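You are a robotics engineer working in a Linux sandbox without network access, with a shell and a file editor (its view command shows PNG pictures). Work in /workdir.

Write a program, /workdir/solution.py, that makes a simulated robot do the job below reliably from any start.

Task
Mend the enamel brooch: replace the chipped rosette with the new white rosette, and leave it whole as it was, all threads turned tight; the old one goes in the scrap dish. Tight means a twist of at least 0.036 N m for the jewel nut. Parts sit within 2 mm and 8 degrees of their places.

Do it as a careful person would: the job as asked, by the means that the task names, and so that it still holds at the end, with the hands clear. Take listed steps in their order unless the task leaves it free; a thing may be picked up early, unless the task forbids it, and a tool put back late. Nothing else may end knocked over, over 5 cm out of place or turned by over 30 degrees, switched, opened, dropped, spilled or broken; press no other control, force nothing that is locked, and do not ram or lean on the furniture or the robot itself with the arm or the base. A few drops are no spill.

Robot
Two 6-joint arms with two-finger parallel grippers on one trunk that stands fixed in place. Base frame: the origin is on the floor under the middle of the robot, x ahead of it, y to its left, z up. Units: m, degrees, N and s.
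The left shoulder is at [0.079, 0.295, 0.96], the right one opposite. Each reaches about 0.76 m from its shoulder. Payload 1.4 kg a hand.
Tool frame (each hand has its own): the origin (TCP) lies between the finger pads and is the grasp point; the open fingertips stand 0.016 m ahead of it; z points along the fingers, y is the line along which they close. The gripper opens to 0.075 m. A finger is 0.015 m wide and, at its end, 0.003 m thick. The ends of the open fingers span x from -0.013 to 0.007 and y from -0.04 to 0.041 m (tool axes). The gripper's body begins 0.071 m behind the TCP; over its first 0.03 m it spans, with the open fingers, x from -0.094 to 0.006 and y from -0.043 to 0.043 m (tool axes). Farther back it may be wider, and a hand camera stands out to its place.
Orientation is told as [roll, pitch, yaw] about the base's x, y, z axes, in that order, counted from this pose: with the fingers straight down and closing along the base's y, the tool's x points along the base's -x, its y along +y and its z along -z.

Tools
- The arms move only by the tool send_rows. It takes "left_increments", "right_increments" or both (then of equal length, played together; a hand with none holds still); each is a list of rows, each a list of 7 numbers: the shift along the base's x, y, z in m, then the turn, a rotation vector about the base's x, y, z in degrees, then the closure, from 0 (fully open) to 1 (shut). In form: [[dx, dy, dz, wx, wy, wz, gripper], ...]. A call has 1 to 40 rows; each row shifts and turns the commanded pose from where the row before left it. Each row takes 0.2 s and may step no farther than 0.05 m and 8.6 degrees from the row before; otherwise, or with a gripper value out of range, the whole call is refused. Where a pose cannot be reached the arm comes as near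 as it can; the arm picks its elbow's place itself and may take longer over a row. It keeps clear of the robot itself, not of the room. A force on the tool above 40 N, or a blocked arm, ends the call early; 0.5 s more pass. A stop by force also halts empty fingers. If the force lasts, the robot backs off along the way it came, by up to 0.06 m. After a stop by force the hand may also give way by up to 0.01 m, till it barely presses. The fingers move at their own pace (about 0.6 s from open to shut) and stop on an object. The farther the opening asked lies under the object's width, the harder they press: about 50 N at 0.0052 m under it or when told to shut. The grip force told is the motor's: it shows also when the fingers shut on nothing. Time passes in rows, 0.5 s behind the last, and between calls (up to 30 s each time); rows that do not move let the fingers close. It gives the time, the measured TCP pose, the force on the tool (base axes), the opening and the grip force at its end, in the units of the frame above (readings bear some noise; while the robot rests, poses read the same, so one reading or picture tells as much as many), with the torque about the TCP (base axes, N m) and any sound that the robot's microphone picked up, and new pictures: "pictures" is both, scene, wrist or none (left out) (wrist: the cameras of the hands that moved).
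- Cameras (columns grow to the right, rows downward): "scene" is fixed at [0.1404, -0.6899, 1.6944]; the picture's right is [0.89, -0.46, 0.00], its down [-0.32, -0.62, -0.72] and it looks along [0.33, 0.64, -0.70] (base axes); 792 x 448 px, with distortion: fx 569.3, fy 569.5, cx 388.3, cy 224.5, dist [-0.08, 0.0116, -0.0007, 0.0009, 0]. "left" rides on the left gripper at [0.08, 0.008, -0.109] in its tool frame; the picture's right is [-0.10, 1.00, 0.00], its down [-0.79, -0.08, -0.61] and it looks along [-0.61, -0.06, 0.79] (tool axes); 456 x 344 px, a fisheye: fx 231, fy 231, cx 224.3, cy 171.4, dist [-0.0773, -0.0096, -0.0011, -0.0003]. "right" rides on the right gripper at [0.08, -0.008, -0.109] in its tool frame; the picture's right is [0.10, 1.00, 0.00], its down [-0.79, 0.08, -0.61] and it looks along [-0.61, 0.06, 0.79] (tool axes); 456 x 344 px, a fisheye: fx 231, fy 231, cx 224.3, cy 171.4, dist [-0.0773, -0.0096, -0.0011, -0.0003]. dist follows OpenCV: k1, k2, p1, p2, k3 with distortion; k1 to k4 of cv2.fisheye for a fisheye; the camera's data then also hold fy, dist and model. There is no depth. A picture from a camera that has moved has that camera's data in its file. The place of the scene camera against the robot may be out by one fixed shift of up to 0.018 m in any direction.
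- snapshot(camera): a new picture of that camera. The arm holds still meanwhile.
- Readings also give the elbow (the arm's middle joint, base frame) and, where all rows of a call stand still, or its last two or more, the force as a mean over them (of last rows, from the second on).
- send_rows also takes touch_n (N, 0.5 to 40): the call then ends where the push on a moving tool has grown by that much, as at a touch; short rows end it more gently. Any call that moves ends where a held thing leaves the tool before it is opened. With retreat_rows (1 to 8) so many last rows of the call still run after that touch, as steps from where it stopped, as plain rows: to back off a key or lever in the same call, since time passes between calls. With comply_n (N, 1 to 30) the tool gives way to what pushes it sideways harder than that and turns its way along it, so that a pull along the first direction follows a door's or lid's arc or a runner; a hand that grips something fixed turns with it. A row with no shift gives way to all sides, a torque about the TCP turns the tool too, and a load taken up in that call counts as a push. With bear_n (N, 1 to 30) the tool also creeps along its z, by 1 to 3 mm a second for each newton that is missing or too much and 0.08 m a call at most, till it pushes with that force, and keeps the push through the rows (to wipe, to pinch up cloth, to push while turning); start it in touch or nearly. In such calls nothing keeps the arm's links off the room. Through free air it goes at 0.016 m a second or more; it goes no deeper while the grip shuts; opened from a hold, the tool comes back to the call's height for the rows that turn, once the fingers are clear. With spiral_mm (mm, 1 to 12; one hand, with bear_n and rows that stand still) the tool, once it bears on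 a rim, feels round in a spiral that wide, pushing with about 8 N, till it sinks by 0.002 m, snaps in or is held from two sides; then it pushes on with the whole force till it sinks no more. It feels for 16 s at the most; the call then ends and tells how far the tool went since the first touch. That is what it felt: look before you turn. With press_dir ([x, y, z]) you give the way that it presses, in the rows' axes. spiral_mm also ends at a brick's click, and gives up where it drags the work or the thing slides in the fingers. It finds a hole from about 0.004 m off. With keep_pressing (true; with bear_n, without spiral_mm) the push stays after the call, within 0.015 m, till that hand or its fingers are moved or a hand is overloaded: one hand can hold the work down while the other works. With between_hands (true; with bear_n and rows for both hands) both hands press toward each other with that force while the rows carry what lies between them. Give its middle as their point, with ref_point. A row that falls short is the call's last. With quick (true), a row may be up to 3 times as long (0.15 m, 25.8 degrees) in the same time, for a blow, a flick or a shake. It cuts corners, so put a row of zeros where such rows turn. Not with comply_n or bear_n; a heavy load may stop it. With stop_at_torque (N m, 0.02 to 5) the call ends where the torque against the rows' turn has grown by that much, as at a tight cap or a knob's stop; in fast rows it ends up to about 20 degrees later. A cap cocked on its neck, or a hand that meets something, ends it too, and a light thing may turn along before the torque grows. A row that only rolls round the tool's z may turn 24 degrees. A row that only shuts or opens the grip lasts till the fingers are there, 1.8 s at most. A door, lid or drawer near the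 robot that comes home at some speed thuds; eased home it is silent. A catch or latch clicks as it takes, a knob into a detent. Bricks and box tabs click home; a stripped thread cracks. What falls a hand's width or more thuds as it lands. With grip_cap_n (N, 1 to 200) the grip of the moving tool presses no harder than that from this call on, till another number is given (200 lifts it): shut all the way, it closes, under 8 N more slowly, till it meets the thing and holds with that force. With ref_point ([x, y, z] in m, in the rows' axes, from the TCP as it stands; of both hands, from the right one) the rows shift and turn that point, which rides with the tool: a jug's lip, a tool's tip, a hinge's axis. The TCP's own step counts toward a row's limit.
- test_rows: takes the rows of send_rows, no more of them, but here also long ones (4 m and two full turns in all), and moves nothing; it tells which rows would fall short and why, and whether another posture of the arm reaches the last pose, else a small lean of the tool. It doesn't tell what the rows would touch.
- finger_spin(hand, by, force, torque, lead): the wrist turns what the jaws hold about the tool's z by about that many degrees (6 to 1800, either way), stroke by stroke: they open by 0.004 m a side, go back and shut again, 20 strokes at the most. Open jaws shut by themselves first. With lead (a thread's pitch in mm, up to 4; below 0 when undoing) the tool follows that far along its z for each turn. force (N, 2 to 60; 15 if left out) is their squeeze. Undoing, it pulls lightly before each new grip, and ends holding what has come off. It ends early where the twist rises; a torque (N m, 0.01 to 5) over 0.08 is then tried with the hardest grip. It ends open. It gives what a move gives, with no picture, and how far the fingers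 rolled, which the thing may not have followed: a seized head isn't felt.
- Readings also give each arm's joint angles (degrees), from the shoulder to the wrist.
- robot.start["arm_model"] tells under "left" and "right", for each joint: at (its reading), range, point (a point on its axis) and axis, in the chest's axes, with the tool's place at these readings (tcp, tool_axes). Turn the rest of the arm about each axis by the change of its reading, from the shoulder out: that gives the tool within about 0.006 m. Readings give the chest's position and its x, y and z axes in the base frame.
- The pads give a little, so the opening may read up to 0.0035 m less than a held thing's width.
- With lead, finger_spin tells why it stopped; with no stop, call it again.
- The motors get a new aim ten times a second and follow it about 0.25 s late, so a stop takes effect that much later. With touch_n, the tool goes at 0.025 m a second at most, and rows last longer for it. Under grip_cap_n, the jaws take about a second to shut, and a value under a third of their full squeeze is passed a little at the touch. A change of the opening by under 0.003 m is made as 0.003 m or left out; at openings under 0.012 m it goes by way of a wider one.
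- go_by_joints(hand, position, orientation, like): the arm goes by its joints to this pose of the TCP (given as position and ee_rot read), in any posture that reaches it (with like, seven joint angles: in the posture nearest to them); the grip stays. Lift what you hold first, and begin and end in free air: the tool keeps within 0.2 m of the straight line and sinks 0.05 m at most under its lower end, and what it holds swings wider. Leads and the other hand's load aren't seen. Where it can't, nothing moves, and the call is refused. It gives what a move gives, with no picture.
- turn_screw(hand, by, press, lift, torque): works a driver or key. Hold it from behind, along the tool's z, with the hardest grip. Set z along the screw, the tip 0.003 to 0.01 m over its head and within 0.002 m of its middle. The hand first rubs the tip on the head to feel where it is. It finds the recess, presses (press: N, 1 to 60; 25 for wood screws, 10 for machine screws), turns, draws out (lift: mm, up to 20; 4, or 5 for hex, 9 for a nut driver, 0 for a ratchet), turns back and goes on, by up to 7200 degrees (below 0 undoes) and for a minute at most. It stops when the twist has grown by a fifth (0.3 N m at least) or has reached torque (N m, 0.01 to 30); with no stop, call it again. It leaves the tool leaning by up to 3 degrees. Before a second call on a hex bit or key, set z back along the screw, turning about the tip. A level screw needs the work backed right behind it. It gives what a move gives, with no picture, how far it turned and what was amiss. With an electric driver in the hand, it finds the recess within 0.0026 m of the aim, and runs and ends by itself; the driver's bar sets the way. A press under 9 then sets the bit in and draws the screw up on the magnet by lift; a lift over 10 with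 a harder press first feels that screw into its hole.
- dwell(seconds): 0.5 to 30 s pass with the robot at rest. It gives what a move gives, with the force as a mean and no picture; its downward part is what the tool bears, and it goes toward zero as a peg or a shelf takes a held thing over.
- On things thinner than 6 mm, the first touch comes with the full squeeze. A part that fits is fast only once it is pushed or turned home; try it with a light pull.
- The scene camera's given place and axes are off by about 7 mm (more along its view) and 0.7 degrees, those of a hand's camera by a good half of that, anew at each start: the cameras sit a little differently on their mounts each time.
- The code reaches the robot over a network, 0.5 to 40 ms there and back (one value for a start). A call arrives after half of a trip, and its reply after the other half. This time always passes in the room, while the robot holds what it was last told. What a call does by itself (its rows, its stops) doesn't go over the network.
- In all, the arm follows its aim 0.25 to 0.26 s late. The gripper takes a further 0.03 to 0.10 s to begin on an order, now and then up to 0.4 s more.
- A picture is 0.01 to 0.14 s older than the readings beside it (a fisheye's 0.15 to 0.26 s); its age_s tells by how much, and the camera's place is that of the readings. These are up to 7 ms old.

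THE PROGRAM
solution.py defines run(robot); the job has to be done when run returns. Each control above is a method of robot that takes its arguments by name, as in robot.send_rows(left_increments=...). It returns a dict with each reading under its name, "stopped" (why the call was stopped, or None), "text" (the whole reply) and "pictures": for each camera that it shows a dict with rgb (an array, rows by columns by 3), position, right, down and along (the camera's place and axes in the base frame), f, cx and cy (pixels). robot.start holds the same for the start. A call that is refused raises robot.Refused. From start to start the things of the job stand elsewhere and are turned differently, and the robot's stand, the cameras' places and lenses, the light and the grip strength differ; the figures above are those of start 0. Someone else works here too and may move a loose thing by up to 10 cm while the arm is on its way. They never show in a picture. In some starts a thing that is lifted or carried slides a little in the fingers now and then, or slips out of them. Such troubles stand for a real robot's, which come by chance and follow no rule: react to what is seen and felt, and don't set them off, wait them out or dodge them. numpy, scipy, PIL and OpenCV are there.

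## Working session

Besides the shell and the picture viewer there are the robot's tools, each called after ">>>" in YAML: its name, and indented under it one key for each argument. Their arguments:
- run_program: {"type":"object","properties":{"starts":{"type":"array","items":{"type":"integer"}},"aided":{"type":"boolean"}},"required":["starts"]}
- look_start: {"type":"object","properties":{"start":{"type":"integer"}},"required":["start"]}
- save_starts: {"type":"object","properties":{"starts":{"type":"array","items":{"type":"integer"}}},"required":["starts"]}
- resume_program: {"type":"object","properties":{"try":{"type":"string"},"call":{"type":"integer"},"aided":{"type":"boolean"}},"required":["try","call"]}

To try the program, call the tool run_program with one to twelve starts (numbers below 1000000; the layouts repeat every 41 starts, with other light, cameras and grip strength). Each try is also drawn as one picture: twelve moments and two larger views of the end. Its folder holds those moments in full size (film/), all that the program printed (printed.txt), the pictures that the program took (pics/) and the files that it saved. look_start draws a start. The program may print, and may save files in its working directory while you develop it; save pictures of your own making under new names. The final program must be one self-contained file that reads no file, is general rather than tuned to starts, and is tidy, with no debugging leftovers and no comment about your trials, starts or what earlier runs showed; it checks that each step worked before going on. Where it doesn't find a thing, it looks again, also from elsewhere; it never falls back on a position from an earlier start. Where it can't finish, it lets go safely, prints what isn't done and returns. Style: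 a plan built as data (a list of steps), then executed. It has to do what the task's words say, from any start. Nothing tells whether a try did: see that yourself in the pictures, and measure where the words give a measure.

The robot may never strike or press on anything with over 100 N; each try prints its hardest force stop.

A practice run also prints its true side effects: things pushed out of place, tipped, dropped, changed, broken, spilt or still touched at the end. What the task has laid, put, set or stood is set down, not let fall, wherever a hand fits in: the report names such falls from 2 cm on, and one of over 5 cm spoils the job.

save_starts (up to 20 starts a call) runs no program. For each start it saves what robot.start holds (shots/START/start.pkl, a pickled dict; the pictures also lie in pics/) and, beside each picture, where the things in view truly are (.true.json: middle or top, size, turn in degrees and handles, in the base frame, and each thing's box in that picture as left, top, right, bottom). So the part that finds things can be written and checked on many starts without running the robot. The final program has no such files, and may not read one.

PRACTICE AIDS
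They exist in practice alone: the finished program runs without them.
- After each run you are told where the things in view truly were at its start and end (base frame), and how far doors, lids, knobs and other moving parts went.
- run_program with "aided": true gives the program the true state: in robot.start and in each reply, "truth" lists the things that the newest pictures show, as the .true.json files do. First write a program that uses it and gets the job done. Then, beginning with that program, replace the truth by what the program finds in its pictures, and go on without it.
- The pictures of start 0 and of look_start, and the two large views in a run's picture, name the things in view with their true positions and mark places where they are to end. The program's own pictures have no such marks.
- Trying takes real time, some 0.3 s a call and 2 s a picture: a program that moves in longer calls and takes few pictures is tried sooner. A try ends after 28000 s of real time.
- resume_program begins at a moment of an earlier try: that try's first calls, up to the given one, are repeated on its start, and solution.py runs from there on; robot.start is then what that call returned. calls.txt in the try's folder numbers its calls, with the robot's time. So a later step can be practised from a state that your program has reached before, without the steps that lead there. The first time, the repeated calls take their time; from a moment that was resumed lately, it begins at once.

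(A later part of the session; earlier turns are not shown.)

>>> resume_program:
  try: "020_start2"
  call: 388
  aided: true

```text
start 2: the program ran to its end; ended at 816 s after 208 calls; force stops 0; side effects: fl large is still touched; picture: runs/021_start2/film.png
truly, at the start (base frame, m): new white rosette middle [0.368, 0.125, 0.77], turned -80.0 degrees; pink rosette middle [0.408, 0.03, 0.794], turned -90.0 degrees; yellow rosette middle [0.408, 0.03, 0.8], turned -90.0 degrees; jewel nut middle [0.408, 0.03, 0.809], turned -90.0 degrees; chipped rosette middle [0.408, 0.03, 0.789], turned -90.0 degrees; scrap dish top [0.428, -0.13, 0.763], turned 180.0 degrees; brooch back middle [0.397, 0.03, 0.791], turned -90.0 degrees; scrap dish middle [0.428, -0.13, 0.768], turned -90.0 degrees; brooch board middle [0.408, 0.03, 0.766], turned -90.0 degrees; orange earring card middle [0.58, 0.25, 0.753], turned -85.0 degrees; brooch leaflet middle [0.652, -0.02, 0.883], turned -90.0 degrees; padded mailer middle [0.63, -0.32, 0.757], turned -88.0 degrees; purple earring card middle [0.665, 0.245, 0.753], turned -94.0 degrees
truly, at the end (base frame, m): new white rosette middle [0.409, 0.032, 0.83], turned -90.0 degrees; pink rosette middle [0.367, 0.2, 0.77], turned -88.0 degrees; yellow rosette middle [0.457, 0.122, 0.77], turned -74.0 degrees; jewel nut middle [0.349, -0.031, 0.765], turned -122.0 degrees; chipped rosette middle [0.424, -0.045, 0.762], turned -44.0 degrees; scrap dish top [0.428, -0.133, 0.763], turned 179.0 degrees; brooch back middle [0.397, 0.029, 0.791], turned -90.0 degrees; brooch board middle [0.408, 0.03, 0.766], turned -90.0 degrees; scrap dish middle [0.428, -0.133, 0.768], turned -91.0 degrees; brooch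 leaflet middle [0.652, -0.02, 0.883], turned -90.0 degrees; orange earring card middle [0.58, 0.25, 0.753], turned -85.0 degrees; purple earring card middle [0.665, 0.245, 0.753], turned -94.0 degrees; scarf middle [0.464, -0.544, 0.773], its own corners [[0.435, -0.571, 0.755], [0.385, -0.63, 0.797], [0.397, -0.458, 0.75], [0.499, -0.441, 0.75]], 23% lying open; green earring card middle [0.75, 0.25, 0.753], turned -88.0 degrees; padded mailer middle [0.63, -0.32, 0.757], turned -88.0 degrees; thank you card middle [0.65, 0.375, 0.75], turned -94.0 degrees
1 t0 
      F [-0.8 -0.2 -0.4] T [-0.02 -0.04  0.01] grip 14.3 open 57.3 cmd-q [-0.05 -0.74  1.69 -0.96  0.14 -0.26] []
look 562  True 0.97 tip [-0.81  0.36 55.23] tilt 0.3 yaw -0.2 open 57.3 jump [-0.49  0.79 -0.07]
look 564  True 0.97 tip [-0.47  2.06 58.12] tilt 0.6 yaw -0.2 open 57.3 jump [-0.39 -0.08 -0.66]
TRIAL 1.5 [1.   1.12]
look 567 before True 0.97 tip [-0.6  2.4 56. ] tilt 0.6 yaw -0.5 open 57.3 jump [0.14 0.18 0.56]
look 569 after True 0.97 tip [ 0.05  1.94 53.06] tilt 0.6 yaw -0.5 open 57.3 jump [ 0.23 -0.11 -0.13]
      new [ 1  1 52] y-90 t4 | brooch [-11  -1  32] y-91 t0 
      F [-0.1  0.4  2.3] T [ 0.03 -0.06  0.01] grip 14.3 open 57.3 cmd-q [-0.06 -0.34  2.01 -1.86  0.06 -0.3 ] []
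look 572  True 0.98 tip [-2.68  1.15 54.71] tilt 0.4 yaw 0.1 open 57.3 jump [ 0.12 -0.2  -0.09]
look 575  True 0.98 tip [-2.85  2.87 57.04] tilt 0.6 yaw -0.1 open 57.3 jump [-0.39  0.22 -0.55]
TRIAL 2.0 [-1.64  1.15]
look 576 before True 0.97 tip [-2.85  2.87 57.05] tilt 0.6 yaw -0.1 open 57.3 jump [ 0.  0. -0.]
look 578 after True 0.97 tip [-2.2   2.3  52.81] tilt 0.6 yaw -0.1 open 57.3 jump [0.37 0.14 0.3 ]
      new [-2  2 51] y-90 t4 | brooch [-11  -1  32] y-91 t0 
      F [0.3 1.1 2.9] T [-0.03 -0.05  0.01] grip 14.0 open 57.3 cmd-q [-0.03 -0.44  1.92 -1.7   0.08 -0.28] []
look 581  True 0.98 tip [-1.01  1.01 55.64] tilt 0.2 yaw -0.3 open 57.3 jump [-0.61  0.3  -0.08]
look 583  True 0.97 tip [-0.32  3.25 56.91] tilt 0.5 yaw -0.4 open 57.3 jump [-0.17  0.14 -0.21]
TRIAL 2.5 [0.72 2.39]
look 584 before True 0.96 tip [-0.34  3.25 56.91] tilt 0.5 yaw -0.4 open 57.3 jump [0.03 0.   0.01]
look 586 after True 0.96 tip [-0.72  3.51 52.8 ] tilt 0.7 yaw -0.4 open 57.3 jump [0.33 0.2  0.22]
      new [ 0  3 52] y-90 t4 | brooch [-11  -1  32] y-91 t0 
      F [ 1.3 -0.6  2.1] T [ 0.03 -0.03  0.02] grip 14.7 open 57.3 cmd-q [-0.02 -0.39  1.8  -1.88  0.11 -0.29] []
look 589  True 0.97 tip [-1.85  2.09 54.68] tilt 0.2 yaw -0.3 open 57.3 jump [ 0.01  0.02 -0.13]
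look 592  True 0.96 tip [-1.47  4.06 57.1 ] tilt 0.5 yaw -0.6 open 57.3 jump [-0.25  0.11 -0.17]
TRIAL 3.0 [-0.23  2.99]
look 593 before True 0.97 tip [-1.48  4.08 57.09] tilt 0.5 yaw -0.6 open 57.3 jump [0.01 0.02 0.01]
look 595 after True 0.97 tip [-0.63  3.33 52.72] tilt 0.4 yaw -0.6 open 57.3 jump [0.21 0.11 0.38]
      new [ 0  3 52] y-90 t4 | brooch [-11  -1  32] y-90 t0 
      F [0.3 0.  2.5] T [-0.01 -0.05 -0.02] grip 15.1 open 57.3 cmd-q [-0.06 -0.45  1.94 -1.69  0.1  -0.24] []
real 270 cpu 11 calls 597
```

```bash
cd /workdir; sed -n '/live/,$p' runs/021_start2/printed.txt | grep -v -E '^look [0-9]+  ' | sed 's/jump.*//; s/ T \[.*//' | cut -c1-170 | head -120
```

```text
---- live from here
look 388 high new True 0.97 tip [ 0.4  -0.71 69.58] tilt 0.2 yaw -0.1 open 57.3 
      new [ 1 -2 67] y-90 t0 | brooch [-12   0  32] y-90 t0 
      F [ 0.5 -0.2  0. ]
[[0.75 2.35 0.67 1.74 1.89 1.18]
 [0.9  2.51 1.35 1.17 1.41 1.13]] [[ 0.59  1.15  1.58  0.27  0.98  0.53]
 [ 0.51  1.92 -0.05  1.62  0.82  1.05]]
TRIAL 0.0 [0. 0.]
look 391 before True 0.97 tip [-2.18  1.22 56.32] tilt 0.2 yaw -0.1 open 57.3 
look 393 after True 0.95 tip [-0.76  0.03 49.05] tilt 0.2 yaw -0.1 open 57.3 
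      new [ 0 -1 47] y-90 t0 | brooch [-12   0  32] y-90 t0 
      F [ 1.6 -0.2  0.5]
TRIAL 1.0 [ 0.95 -0.31]
look 397 before True 0.96 tip [ 0.07 -0.07 57.93] tilt 0.0 yaw -0.1 open 57.3 
look 399 after True 0.97 tip [ 1.89 -1.23 53.65] tilt 0.4 yaw -0.1 open 57.3 
      new [ 3 -2 51] y-90 t0 | brooch [-12   0  32] y-90 t0 
      F [ 2.3 -2.2  2.6]
TRIAL 1.5 [0.93 1.18]
look 414 before True 0.96 tip [-0.87  2.23 57.25] tilt 0.6 yaw -0.1 open 57.3 
look 416 after True 0.96 tip [ 0.31  0.74 49.91] tilt 0.3 yaw -0.1 open 57.3 
      new [ 1  0 48] y-90 t1 | brooch [-11   0  32] y-90 t0 
      F [-0.6 -0.1 -0.1]
TRIAL 2.0 [ 1.89 -0.64]
look 429 before True 0.97 tip [ 0.96  0.64 57.24] tilt 0.4 yaw 0.2 open 57.3 
look 431 after True 0.97 tip [ 2.31 -0.31 53.61] tilt 0.3 yaw 0.2 open 57.3 
      new [ 3 -1 51] y-90 t1 | brooch [-11   0  32] y-90 t0 
      F [-1.5  0.8  2.4]
TRIAL 2.5 [-0.94  2.31]
look 440 before True 0.97 tip [-2.29  3.78 56.86] tilt 0.9 yaw 0.3 open 57.3 
look 442 after True 0.96 tip [-1.28  2.9  53.61] tilt 0.7 yaw 0.3 open 57.3 
      new [-1  2 52] y-90 t1 | brooch [-11   0  32] y-90 t0 
      F [ 1.3 -0.7  2.3]
TRIAL 3.0 [-2.66  1.39]
look 453 before True 0.98 tip [-2.78  2.74 57.86] tilt 0.3 yaw -0.1 open 57.3 
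look 455 after True 0.97 tip [-2.22  2.23 53.36] tilt 0.3 yaw -0.0 open 57.3 
      new [-2  2 51] y-90 t2 | brooch [-11   0  32] y-90 t0 
      F [-2.6  1.7  1.2]
TRIAL 3.5 [ 1.63 -3.1 ]
look 466 before True 0.97 tip [ 0.5  -1.97 56.93] tilt 0.9 yaw -0.3 open 57.3 
look 468 after True 0.97 tip [ 2.02 -3.05 53.41] tilt 0.6 yaw -0.3 open 57.3 
      new [ 3 -4 52] y-90 t1 | brooch [-11   0  32] y-90 t0 
      F [ 1.4 -1.2  3.2]
TRIAL 0.0 [0. 0.]
look 477 before True 0.97 tip [-1.09  1.   57.07] tilt 0.1 yaw -0.2 open 57.3 
look 479 after True 0.96 tip [ 0.28 -0.01 48.54] tilt 0.0 yaw -0.2 open 57.3 
      new [ 1 -1 47] y-90 t2 | brooch [-11   0  32] y-90 t0 
      F [ 1.4 -0.1  0.7]
TRIAL 1.0 [-0.95 -0.3 ]
look 485 before True 0.97 tip [-2.13  0.41 57.29] tilt 0.2 yaw 0.1 open 57.3 
look 487 after True 0.97 tip [-0.8  -0.64 49.6 ] tilt 0.2 yaw 0.1 open 57.3 
      new [ 0 -1 48] y-90 t2 | brooch [-12  -1  32] y-90 t0 
      F [ 1.9 -0.1  0.2]
TRIAL 1.5 [1.48 0.26]
look 494 before True 0.97 tip [ 0.79  1.82 57.36] tilt 0.6 yaw -0.0 open 57.3 
look 496 after True 0.96 tip [ 2.24  0.72 53.48] tilt 0.7 yaw -0.0 open 57.3 
      new [ 3  0 52] y-90 t2 | brooch [-12  -1  32] y-90 t0 
      F [ 1.2 -1.9  3.1]
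TRIAL 2.0 [ 0.04 -2.  ]
look 504 before True 0.97 tip [-0.52 -1.16 57.35] tilt 0.4 yaw 0.0 open 57.3 
look 506 after True 0.97 tip [-0.6  -1.03 47.87] tilt 0.7 yaw 0.0 open 57.3 
      new [ 0 -2 46] y-90 t1 | brooch [-11  -1  32] y-91 t0 
      F [-0.2 -0.1  0. ]
TRIAL 2.5 [-2.43 -0.59]
look 519 before True 0.97 tip [-3.61  0.32 57.11] tilt 0.6 yaw 0.2 open 57.3 
look 521 after True 0.98 tip [-4.36  0.91 53.05] tilt 1.0 yaw 0.2 open 57.3 
      new [-4  0 51] y-90 t3 | brooch [-11  -1  32] y-91 t0 
      F [ 2.2 -0.4  3.2]
TRIAL 3.0 [-1.44  2.63]
look 527 before True 0.97 tip [-2.94  3.53 57.34] tilt 0.5 yaw -0.3 open 57.3 
look 529 after True 0.96 tip [-2.28  2.84 53.14] tilt 0.5 yaw -0.3 open 57.3 
      new [-2  2 51] y-90 t4 | brooch [-11  -1  32] y-91 t0 
      F [0.8 0.3 2.1]
TRIAL 3.5 [ 0.83 -3.4 ]
look 535 before True 0.98 tip [ 0.28 -2.29 57.45] tilt 0.5 yaw 0.2 open 57.3 
look 537 after True 0.96 tip [ 1.15 -2.94 53.27] tilt 0.5 yaw 0.2 open 57.3 
      new [ 2 -4 52] y-90 t3 | brooch [-11  -1  32] y-91 t0 
      F [ 2.4 -1.1  3.4]
TRIAL 0.0 [0. 0.]
look 545 before True 0.97 tip [-1.01  1.94 57.46] tilt 0.7 yaw -0.1 open 57.3 
look 547 after True 0.97 tip [-1.91  2.41 53.01] tilt 1.0 yaw -0.1 open 57.3 
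      new [-1  2 51] y-90 t4 | brooch [-11  -1  32] y-91 t0 
      F [-1.6  0.9  2. ]
TRIAL 1.0 [-0.96  0.29]
look 557 before True 0.97 tip [-2.77  0.87 56.51] tilt 0.5 yaw -0.2 open 57.3 
look 559 after True 0.97 tip [-0.7  -0.63 48.53] tilt 0.2 yaw -0.2 open 57.3 
      new [ 0 -1 47] y-90 t4 | brooch [-11  -1  32] y-91 t0 
      F [-0.8 -0.2 -0.4]
TRIAL 1.5 [1.   1.12]
look 567 before True 0.97 tip [-0.6  2.4 56. ] tilt 0.6 yaw -0.5 open 57.3 
look 569 after True 0.97 tip [ 0.05  1.94 53.06] tilt 0.6 yaw -0.5 open 57.3 
      new [ 1  1 52] y-90 t4 | brooch [-11  -1  32] y-91 t0 
      F [-0.1  0.4  2.3]
TRIAL 2.0 [-1.64  1.15]
look 576 before True 0.97 tip [-2.85  2.87 57.05] tilt 0.6 yaw -0.1 open 57.3 
look 578 after True 0.97 tip [-2.2   2.3  52.81] tilt 0.6 yaw -0.1 open 57.3 
      new [-2  2 51] y-90 t4 | brooch [-11  -1  32] y-91 t0 
      F [0.3 1.1 2.9]
TRIAL 2.5 [0.72 2.39]
look 584 before True 0.96 tip [-0.34  3.25 56.91] tilt 0.5 yaw -0.4 open 57.3 
look 586 after True 0.96 tip [-0.72  3.51 52.8 ] tilt 0.7 yaw -0.4 open 57.3 
      new [ 0  3 52] y-90 t4 | brooch [-11  -1  32] y-91 t0 
      F [ 1.3 -0.6  2.1]
TRIAL 3.0 [-0.23  2.99]
look 593 before True 0.97 tip [-1.48  4.08 57.09] tilt 0.5 yaw -0.6 open 57.3 
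look 595 after True 0.97 tip [-0.63  3.33 52.72] tilt 0.4 yaw -0.6 open 57.3 
      new [ 0  3 52] y-90 t4 | brooch [-11  -1  32] y-90 t0 
      F [0.3 0.  2.5]
real 270 cpu 11 calls 597
```

```bash
cd /workdir; ls; cat build.sh; wc -l src/*.py *.py; cat src/a_base.py src/b_pic.py
```

```text
__pycache__
an1.py
an2.py
an3.py
an4.py
body.py
body_unscrew.py
build.sh
cam.py
edges.py
exp_common.py
explore_lib.py
kin.py
lib.py
lp.py
mont.py
my
pics
plot.py
rect.py
runs
shots
solution.py
src
start0
survey.py
t1.py
t2.py
t3.py
t4.py
t5.py
t6.py
#!/bin/bash
cd /workdir; cat src/[a-y]_*.py "$@" src/z_dev.py > solution.py; cat src/[a-y]_*.py > lib.py; python3 -m py_compile solution.py
    84 src/a_base.py
   162 src/b_pic.py
   129 src/c_board.py
   280 src/d_arm.py
    51 src/z_dev.py
    14 an1.py
    28 an2.py
    21 an3.py
    23 an4.py
     9 body.py
    28 body_unscrew.py
    24 cam.py
   125 edges.py
   102 exp_common.py
    24 explore_lib.py
    31 kin.py
   655 lib.py
     8 lp.py
    12 mont.py
    15 plot.py
    21 rect.py
   817 solution.py
    13 survey.py
    20 t1.py
    37 t2.py
    59 t3.py
    21 t4.py
    67 t5.py
    10 t6.py
  2890 total
"""Mend the enamel brooch: swap the chipped rosette for the new one and screw the jewel nut tight.

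The arm's readings are too coarse for a 3 mm post, so all places are given in the frame of the
brooch board (origin on the mat under the post, x away from the robot, z up), and the hand camera
measures the hand against that board. Lengths are in metres, angles in degrees.
"""
import cv2
import numpy as np
from scipy.spatial.transform import Rotation


class Trouble(Exception):
    """A step could not be done."""


# ---------------------------------------------------------------- rigid motions

UP = np.array([0., 0., 1.])
FINGERS_DOWN = np.diag([-1., 1., -1.])


def pose(R=np.eye(3), p=(0, 0, 0)):
    T = np.eye(4)
    T[:3, :3], T[:3, 3] = R, p
    return T


def inv(T):
    return pose(T[:3, :3].T, -T[:3, :3].T @ T[:3, 3])


def apply(T, points):
    return np.asarray(points) @ T[:3, :3].T + T[:3, 3]


def shift(x=0., y=0., z=0.):
    return pose(p=(x, y, z))


def turn(axis, degrees):
    return pose(Rotation.from_euler(axis, degrees, degrees=True).as_matrix())


def rotvec(R):
    return Rotation.from_matrix(R[:3, :3]).as_rotvec()


def twist(d):
    """The small motion [shift, rotation vector in radians] as a pose."""
    return pose(Rotation.from_rotvec(d[3:]).as_matrix(), d[:3])


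def untwist(T):
    return np.r_[T[:3, 3], rotvec(T)]


def between(A, B, t):
    """The pose at the fraction t of the straight way from A to B."""
    R = Rotation.from_rotvec(t * rotvec(B @ inv(A))).as_matrix() @ A[:3, :3]
    return pose(R, A[:3, 3] + t * (B[:3, 3] - A[:3, 3]))


def wrap(angle, period=360.):
    return (angle + period / 2) % period - period / 2


def yaw_of(T):
    return np.degrees(np.arctan2(T[1, 0] - T[0, 1], T[0, 0] + T[1, 1]))


def tilt_of(T):
    return np.degrees(np.arccos(np.clip(T[2, 2], -1, 1)))


def unit(v):
    return v / (np.linalg.norm(v, axis=-1, keepdims=True) + 1e-12)


def ring(angles):
    """Level unit vectors at these angles (radians)."""
    angles = np.asarray(angles, float)
    return np.stack([np.cos(angles), np.sin(angles), 0 * angles], -1)


# ---------------------------------------------------------------- pictures

class Picture:
    """A picture of a fisheye hand camera. `camera` is its pose in the board's frame, once known."""

    def __init__(self, data, opening):
        self.rgb = data["rgb"].astype(np.float32)
        self.focal = np.array([data["f"], data.get("fy", data["f"])])
        self.middle = np.array([data["cx"], data["cy"]])
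        self.dist = np.asarray(data["dist"], float)
        self.opening = opening
        self.camera = None
        self.hidden = np.zeros(self.rgb.shape[:2], bool)

    def _bend(self, t):
        k, t2 = self.dist, t * t
        return 1 + t2 * (k[0] + t2 * (k[1] + t2 * (k[2] + t2 * k[3])))

    def project(self, camera, points):
        c = apply(inv(camera), points)
        r = np.hypot(c[..., 0], c[..., 1]) + 1e-12
        t = np.arctan2(r, c[..., 2])
        bent = np.where(t < 1.5, t * self._bend(t), 9.)
        return c[..., :2] * (bent / r)[..., None] * self.focal + self.middle

    def rays(self, pixels):
        m = (np.asarray(pixels, float) - self.middle) / self.focal
        d = np.hypot(m[..., 0], m[..., 1]) + 1e-12
        t = d
        for _ in range(12):
            t = np.minimum(d / self._bend(t), 1.5)
        return np.concatenate([m * (np.sin(t) / d)[..., None], np.cos(t)[..., None]], -1)

    def on_plane(self, camera, rays, z=0.):
        d = rays @ camera[:3, :3].T
        return camera[:2, 3] + d[..., :2] * ((camera[2, 3] - z) / np.maximum(-d[..., 2], 1e-3))[..., None]

    def sample(self, image, pixels, how=cv2.INTER_CUBIC):
        pixels = np.asarray(pixels, np.float32)
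        return cv2.remap(image, pixels[..., 0], pixels[..., 1], how)

    def shows(self, pixels):
        size = np.array(self.hidden.shape[::-1])
        ij = np.clip(np.round(pixels).astype(int), 0, size - 1)
        return ~self.hidden[ij[..., 1], ij[..., 0]]

    def outline(self, camera, points):
        """Mask of the pixels that the convex body with these corners covers."""
        t = np.linspace(0, 1, 4)[:, None, None, None]
        points = (points[None, :, None] * t + points[None, None, :] * (1 - t)).reshape(-1, 3)
        mask = np.zeros(self.hidden.shape, np.uint8)
        hull = cv2.convexHull(np.round(self.project(camera, points)).astype(np.int32))
        return cv2.fillConvexPoly(mask, hull, 1) > 0

    def hide_hand(self, mount, margin):
        """Marks the gripper and the dark rim of the lens as showing nothing of the scene."""
        v, u = np.indices(self.hidden.shape)
        mask = np.hypot(u - self.middle[0], v - self.middle[1]) > .98 * self.focal[0]
        mask |= v > self.project(mount, np.array([.008, 0, -.062]))[1]
        for side in (1, -1):
            for body in FINGER_BODIES:
                mask |= self.outline(mount, (body + [0, self.opening / 2, 0]) * [1, side, 1])
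        self.hidden = grow(mask, margin)
        self.hidden[:4] = self.hidden[-4:] = self.hidden[:, :4] = self.hidden[:, -4:] = True

    def edge_normals(self, camera, points, outward, along):
        """Where these edge points lie in the picture, and the picture's direction across each edge."""
        uv = self.project(camera, points)
        n = unit((self.project(camera, points + 1e-4 * along) - uv)[:, ::-1] * [1, -1])
        side = ((self.project(camera, points + 1e-4 * outward) - uv) * n).sum(1)
        return uv, n * np.where(side < 0, -1, 1)[:, None]

    def slopes(self, image, uv, n, reach):
        """The image's rise across each edge, at half-pixel steps up to `reach` pixels to either side."""
        s = np.arange(-reach - 1.5, reach + 1.51, .5)
        across, along = n[:, None] * s[None, :, None], n[:, ::-1] * [1, -1]
        profile = sum(self.sample(image, (uv + k * along)[:, None] + across) for k in (-.8, 0, .8)) / 3
        return s[2:-2], profile[:, 4:] - profile[:, :-4]

    def jacobian(self, camera, points, n):
        """How far the points move along n (pixels) when the camera is moved by a small twist."""
        uv = self.project(camera, points)
        g = np.stack([((self.project(camera, points + 1e-6 * e) - uv) * n).sum(1) for e in np.eye(3)], 1) / 1e-6
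        return -np.hstack([g, np.cross(points, g)])

    def warmth(self):
        """Near 0 for what is grey or white, over 0.2 for wood and gold."""
        soft = cv2.GaussianBlur(self.rgb, (0, 0), .8)
        return (soft[..., 0] - soft[..., 2]) / (soft[..., 0] + soft[..., 2] + 10)


def grow(mask, pixels):
    kernel = cv2.getStructuringElement(cv2.MORPH_ELLIPSE, (2 * pixels + 1,) * 2)
    return cv2.dilate(mask.astype(np.uint8), kernel) > 0


def peaks(steps, slopes):
    """Place and height of the steepest rise in each row; the height is 0 where there is no peak."""
    rows, k = np.arange(len(slopes)), np.argmax(slopes[:, 1:-1], 1) + 1
    a, b, c = slopes[rows, k - 1], slopes[rows, k], slopes[rows, k + 1]
    place = steps[k] + .25 * np.clip((a - c) / np.minimum(a - 2 * b + c, -1e-6), -2, 2)
    return place, np.where((b >= a) & (b >= c), b, 0)


def robust_step(A, r, weights, scale, prior, pull):
    """Solves A x = r without heeding outliers, against the prior (x + pull)' prior (x + pull)."""
    x = np.zeros(A.shape[1])
    for _ in range(6):
        w = weights / (1 + ((r - A @ x) / scale) ** 2)
        H = A.T @ (A * w[:, None])
        x = np.linalg.solve(H + prior, A.T @ (w * r) - prior @ pull)
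    return x, H


# ---------------------------------------------------------------- the camera's place on the hand

# One finger in the tool's frame, with y counted from its gripping face.
FINGER_BODIES = [
    np.array([[.0065, 0, .0154], [.0065, .003, .0154], [-.006, 0, .0154], [.0055, .0078, -.010],
              [.0055, 0, -.010], [-.027, 0, -.010]]),
    np.array([[.0055, .0078, -.010], [.0055, 0, -.010], [-.027, 0, -.010], [.0055, .034, -.072],
              [.0055, 0, -.072], [-.09, 0, -.072]])]


def finger_edges(opening):
    """Points on the outline of both fingers, with the outward and the lengthwise direction."""
    z, t = np.linspace(.0124, -.0306, 22), np.linspace(0, 1, 16)
    back = np.c_[0 * z + .0055, np.interp(z, [-.0306, -.0102, .0124], [.01607, .0076, .00358]), z]
    face = np.c_[-.0065 - .03 * t, np.interp(t, [0, .35, 1], [-.0002, -.0003, .0008]), .0139 - .036 * t]
    points = np.vstack([back, face, [.0064, .0013, .0154]]) + [0, opening / 2, 0]
    outward = np.repeat([[0, 1., 0], [0, -1, 0], [1, 0, 0]], [22, 16, 1], 0)
    along = np.repeat([[0, .3, -1], [-.6, 0, -.72], [0, 1, 0]], [22, 16, 1], 0)
    return [np.vstack([a, a * [1, -1, 1]]) for a in (points, outward, along)]


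def calibrate_mount(pictures, nominal):
    """The camera's pose in the tool's frame, from the outline of the fingers, and its uncertainty."""
    def contrast(picture, mount, reach):
        points, outward, along = finger_edges(picture.opening)
        uv, n = picture.edge_normals(mount, points, outward, along)
        steps, slopes = picture.slopes(picture.rgb, uv, n, reach)
        return picture.jacobian(mount, points, n), steps, np.linalg.norm(slopes, axis=2)

    line = np.arange(-.013, .0131, .001)
    shifts = np.stack(np.meshgrid(line, line, line), -1).reshape(-1, 3)
    score = -.5 * (shifts ** 2).sum(1) / .0035 ** 2
    for picture in pictures:
        A, steps, slopes = contrast(picture, nominal, 22)
        edge = np.tanh(slopes / 25) - np.tanh(np.roll(slopes, 6, 1) / 25)
        k = np.clip(np.round((shifts @ A[:, :3].T - steps[0]) * 2).astype(int), 0, len(steps) - 1)
        score += edge[np.arange(len(A)), k].sum(1)
    mount = shift(*shifts[np.argmax(score)]) @ nominal
    prior = np.diag([1 / .0035 ** 2] * 3 + [1 / .005 ** 2] * 3) * .5 ** 2
    for reach, scale in ((4, 1.5), (3, .8), (2, .5), (2, .3), (2, .3)):
        found = [contrast(picture, mount, reach) for picture in pictures]
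        r, height = np.hstack([peaks(steps, slopes) for _, steps, slopes in found])
        weights = (height > 9) * height ** 2 / (height ** 2 + 25 ** 2)
        x, H = robust_step(np.vstack([f[0] for f in found]), r, weights, scale, prior, untwist(mount @ inv(nominal)))
        mount = twist(x) @ mount
    return mount, .5 * np.sqrt(np.trace(np.linalg.inv(H + prior)[:3, :3]))
```

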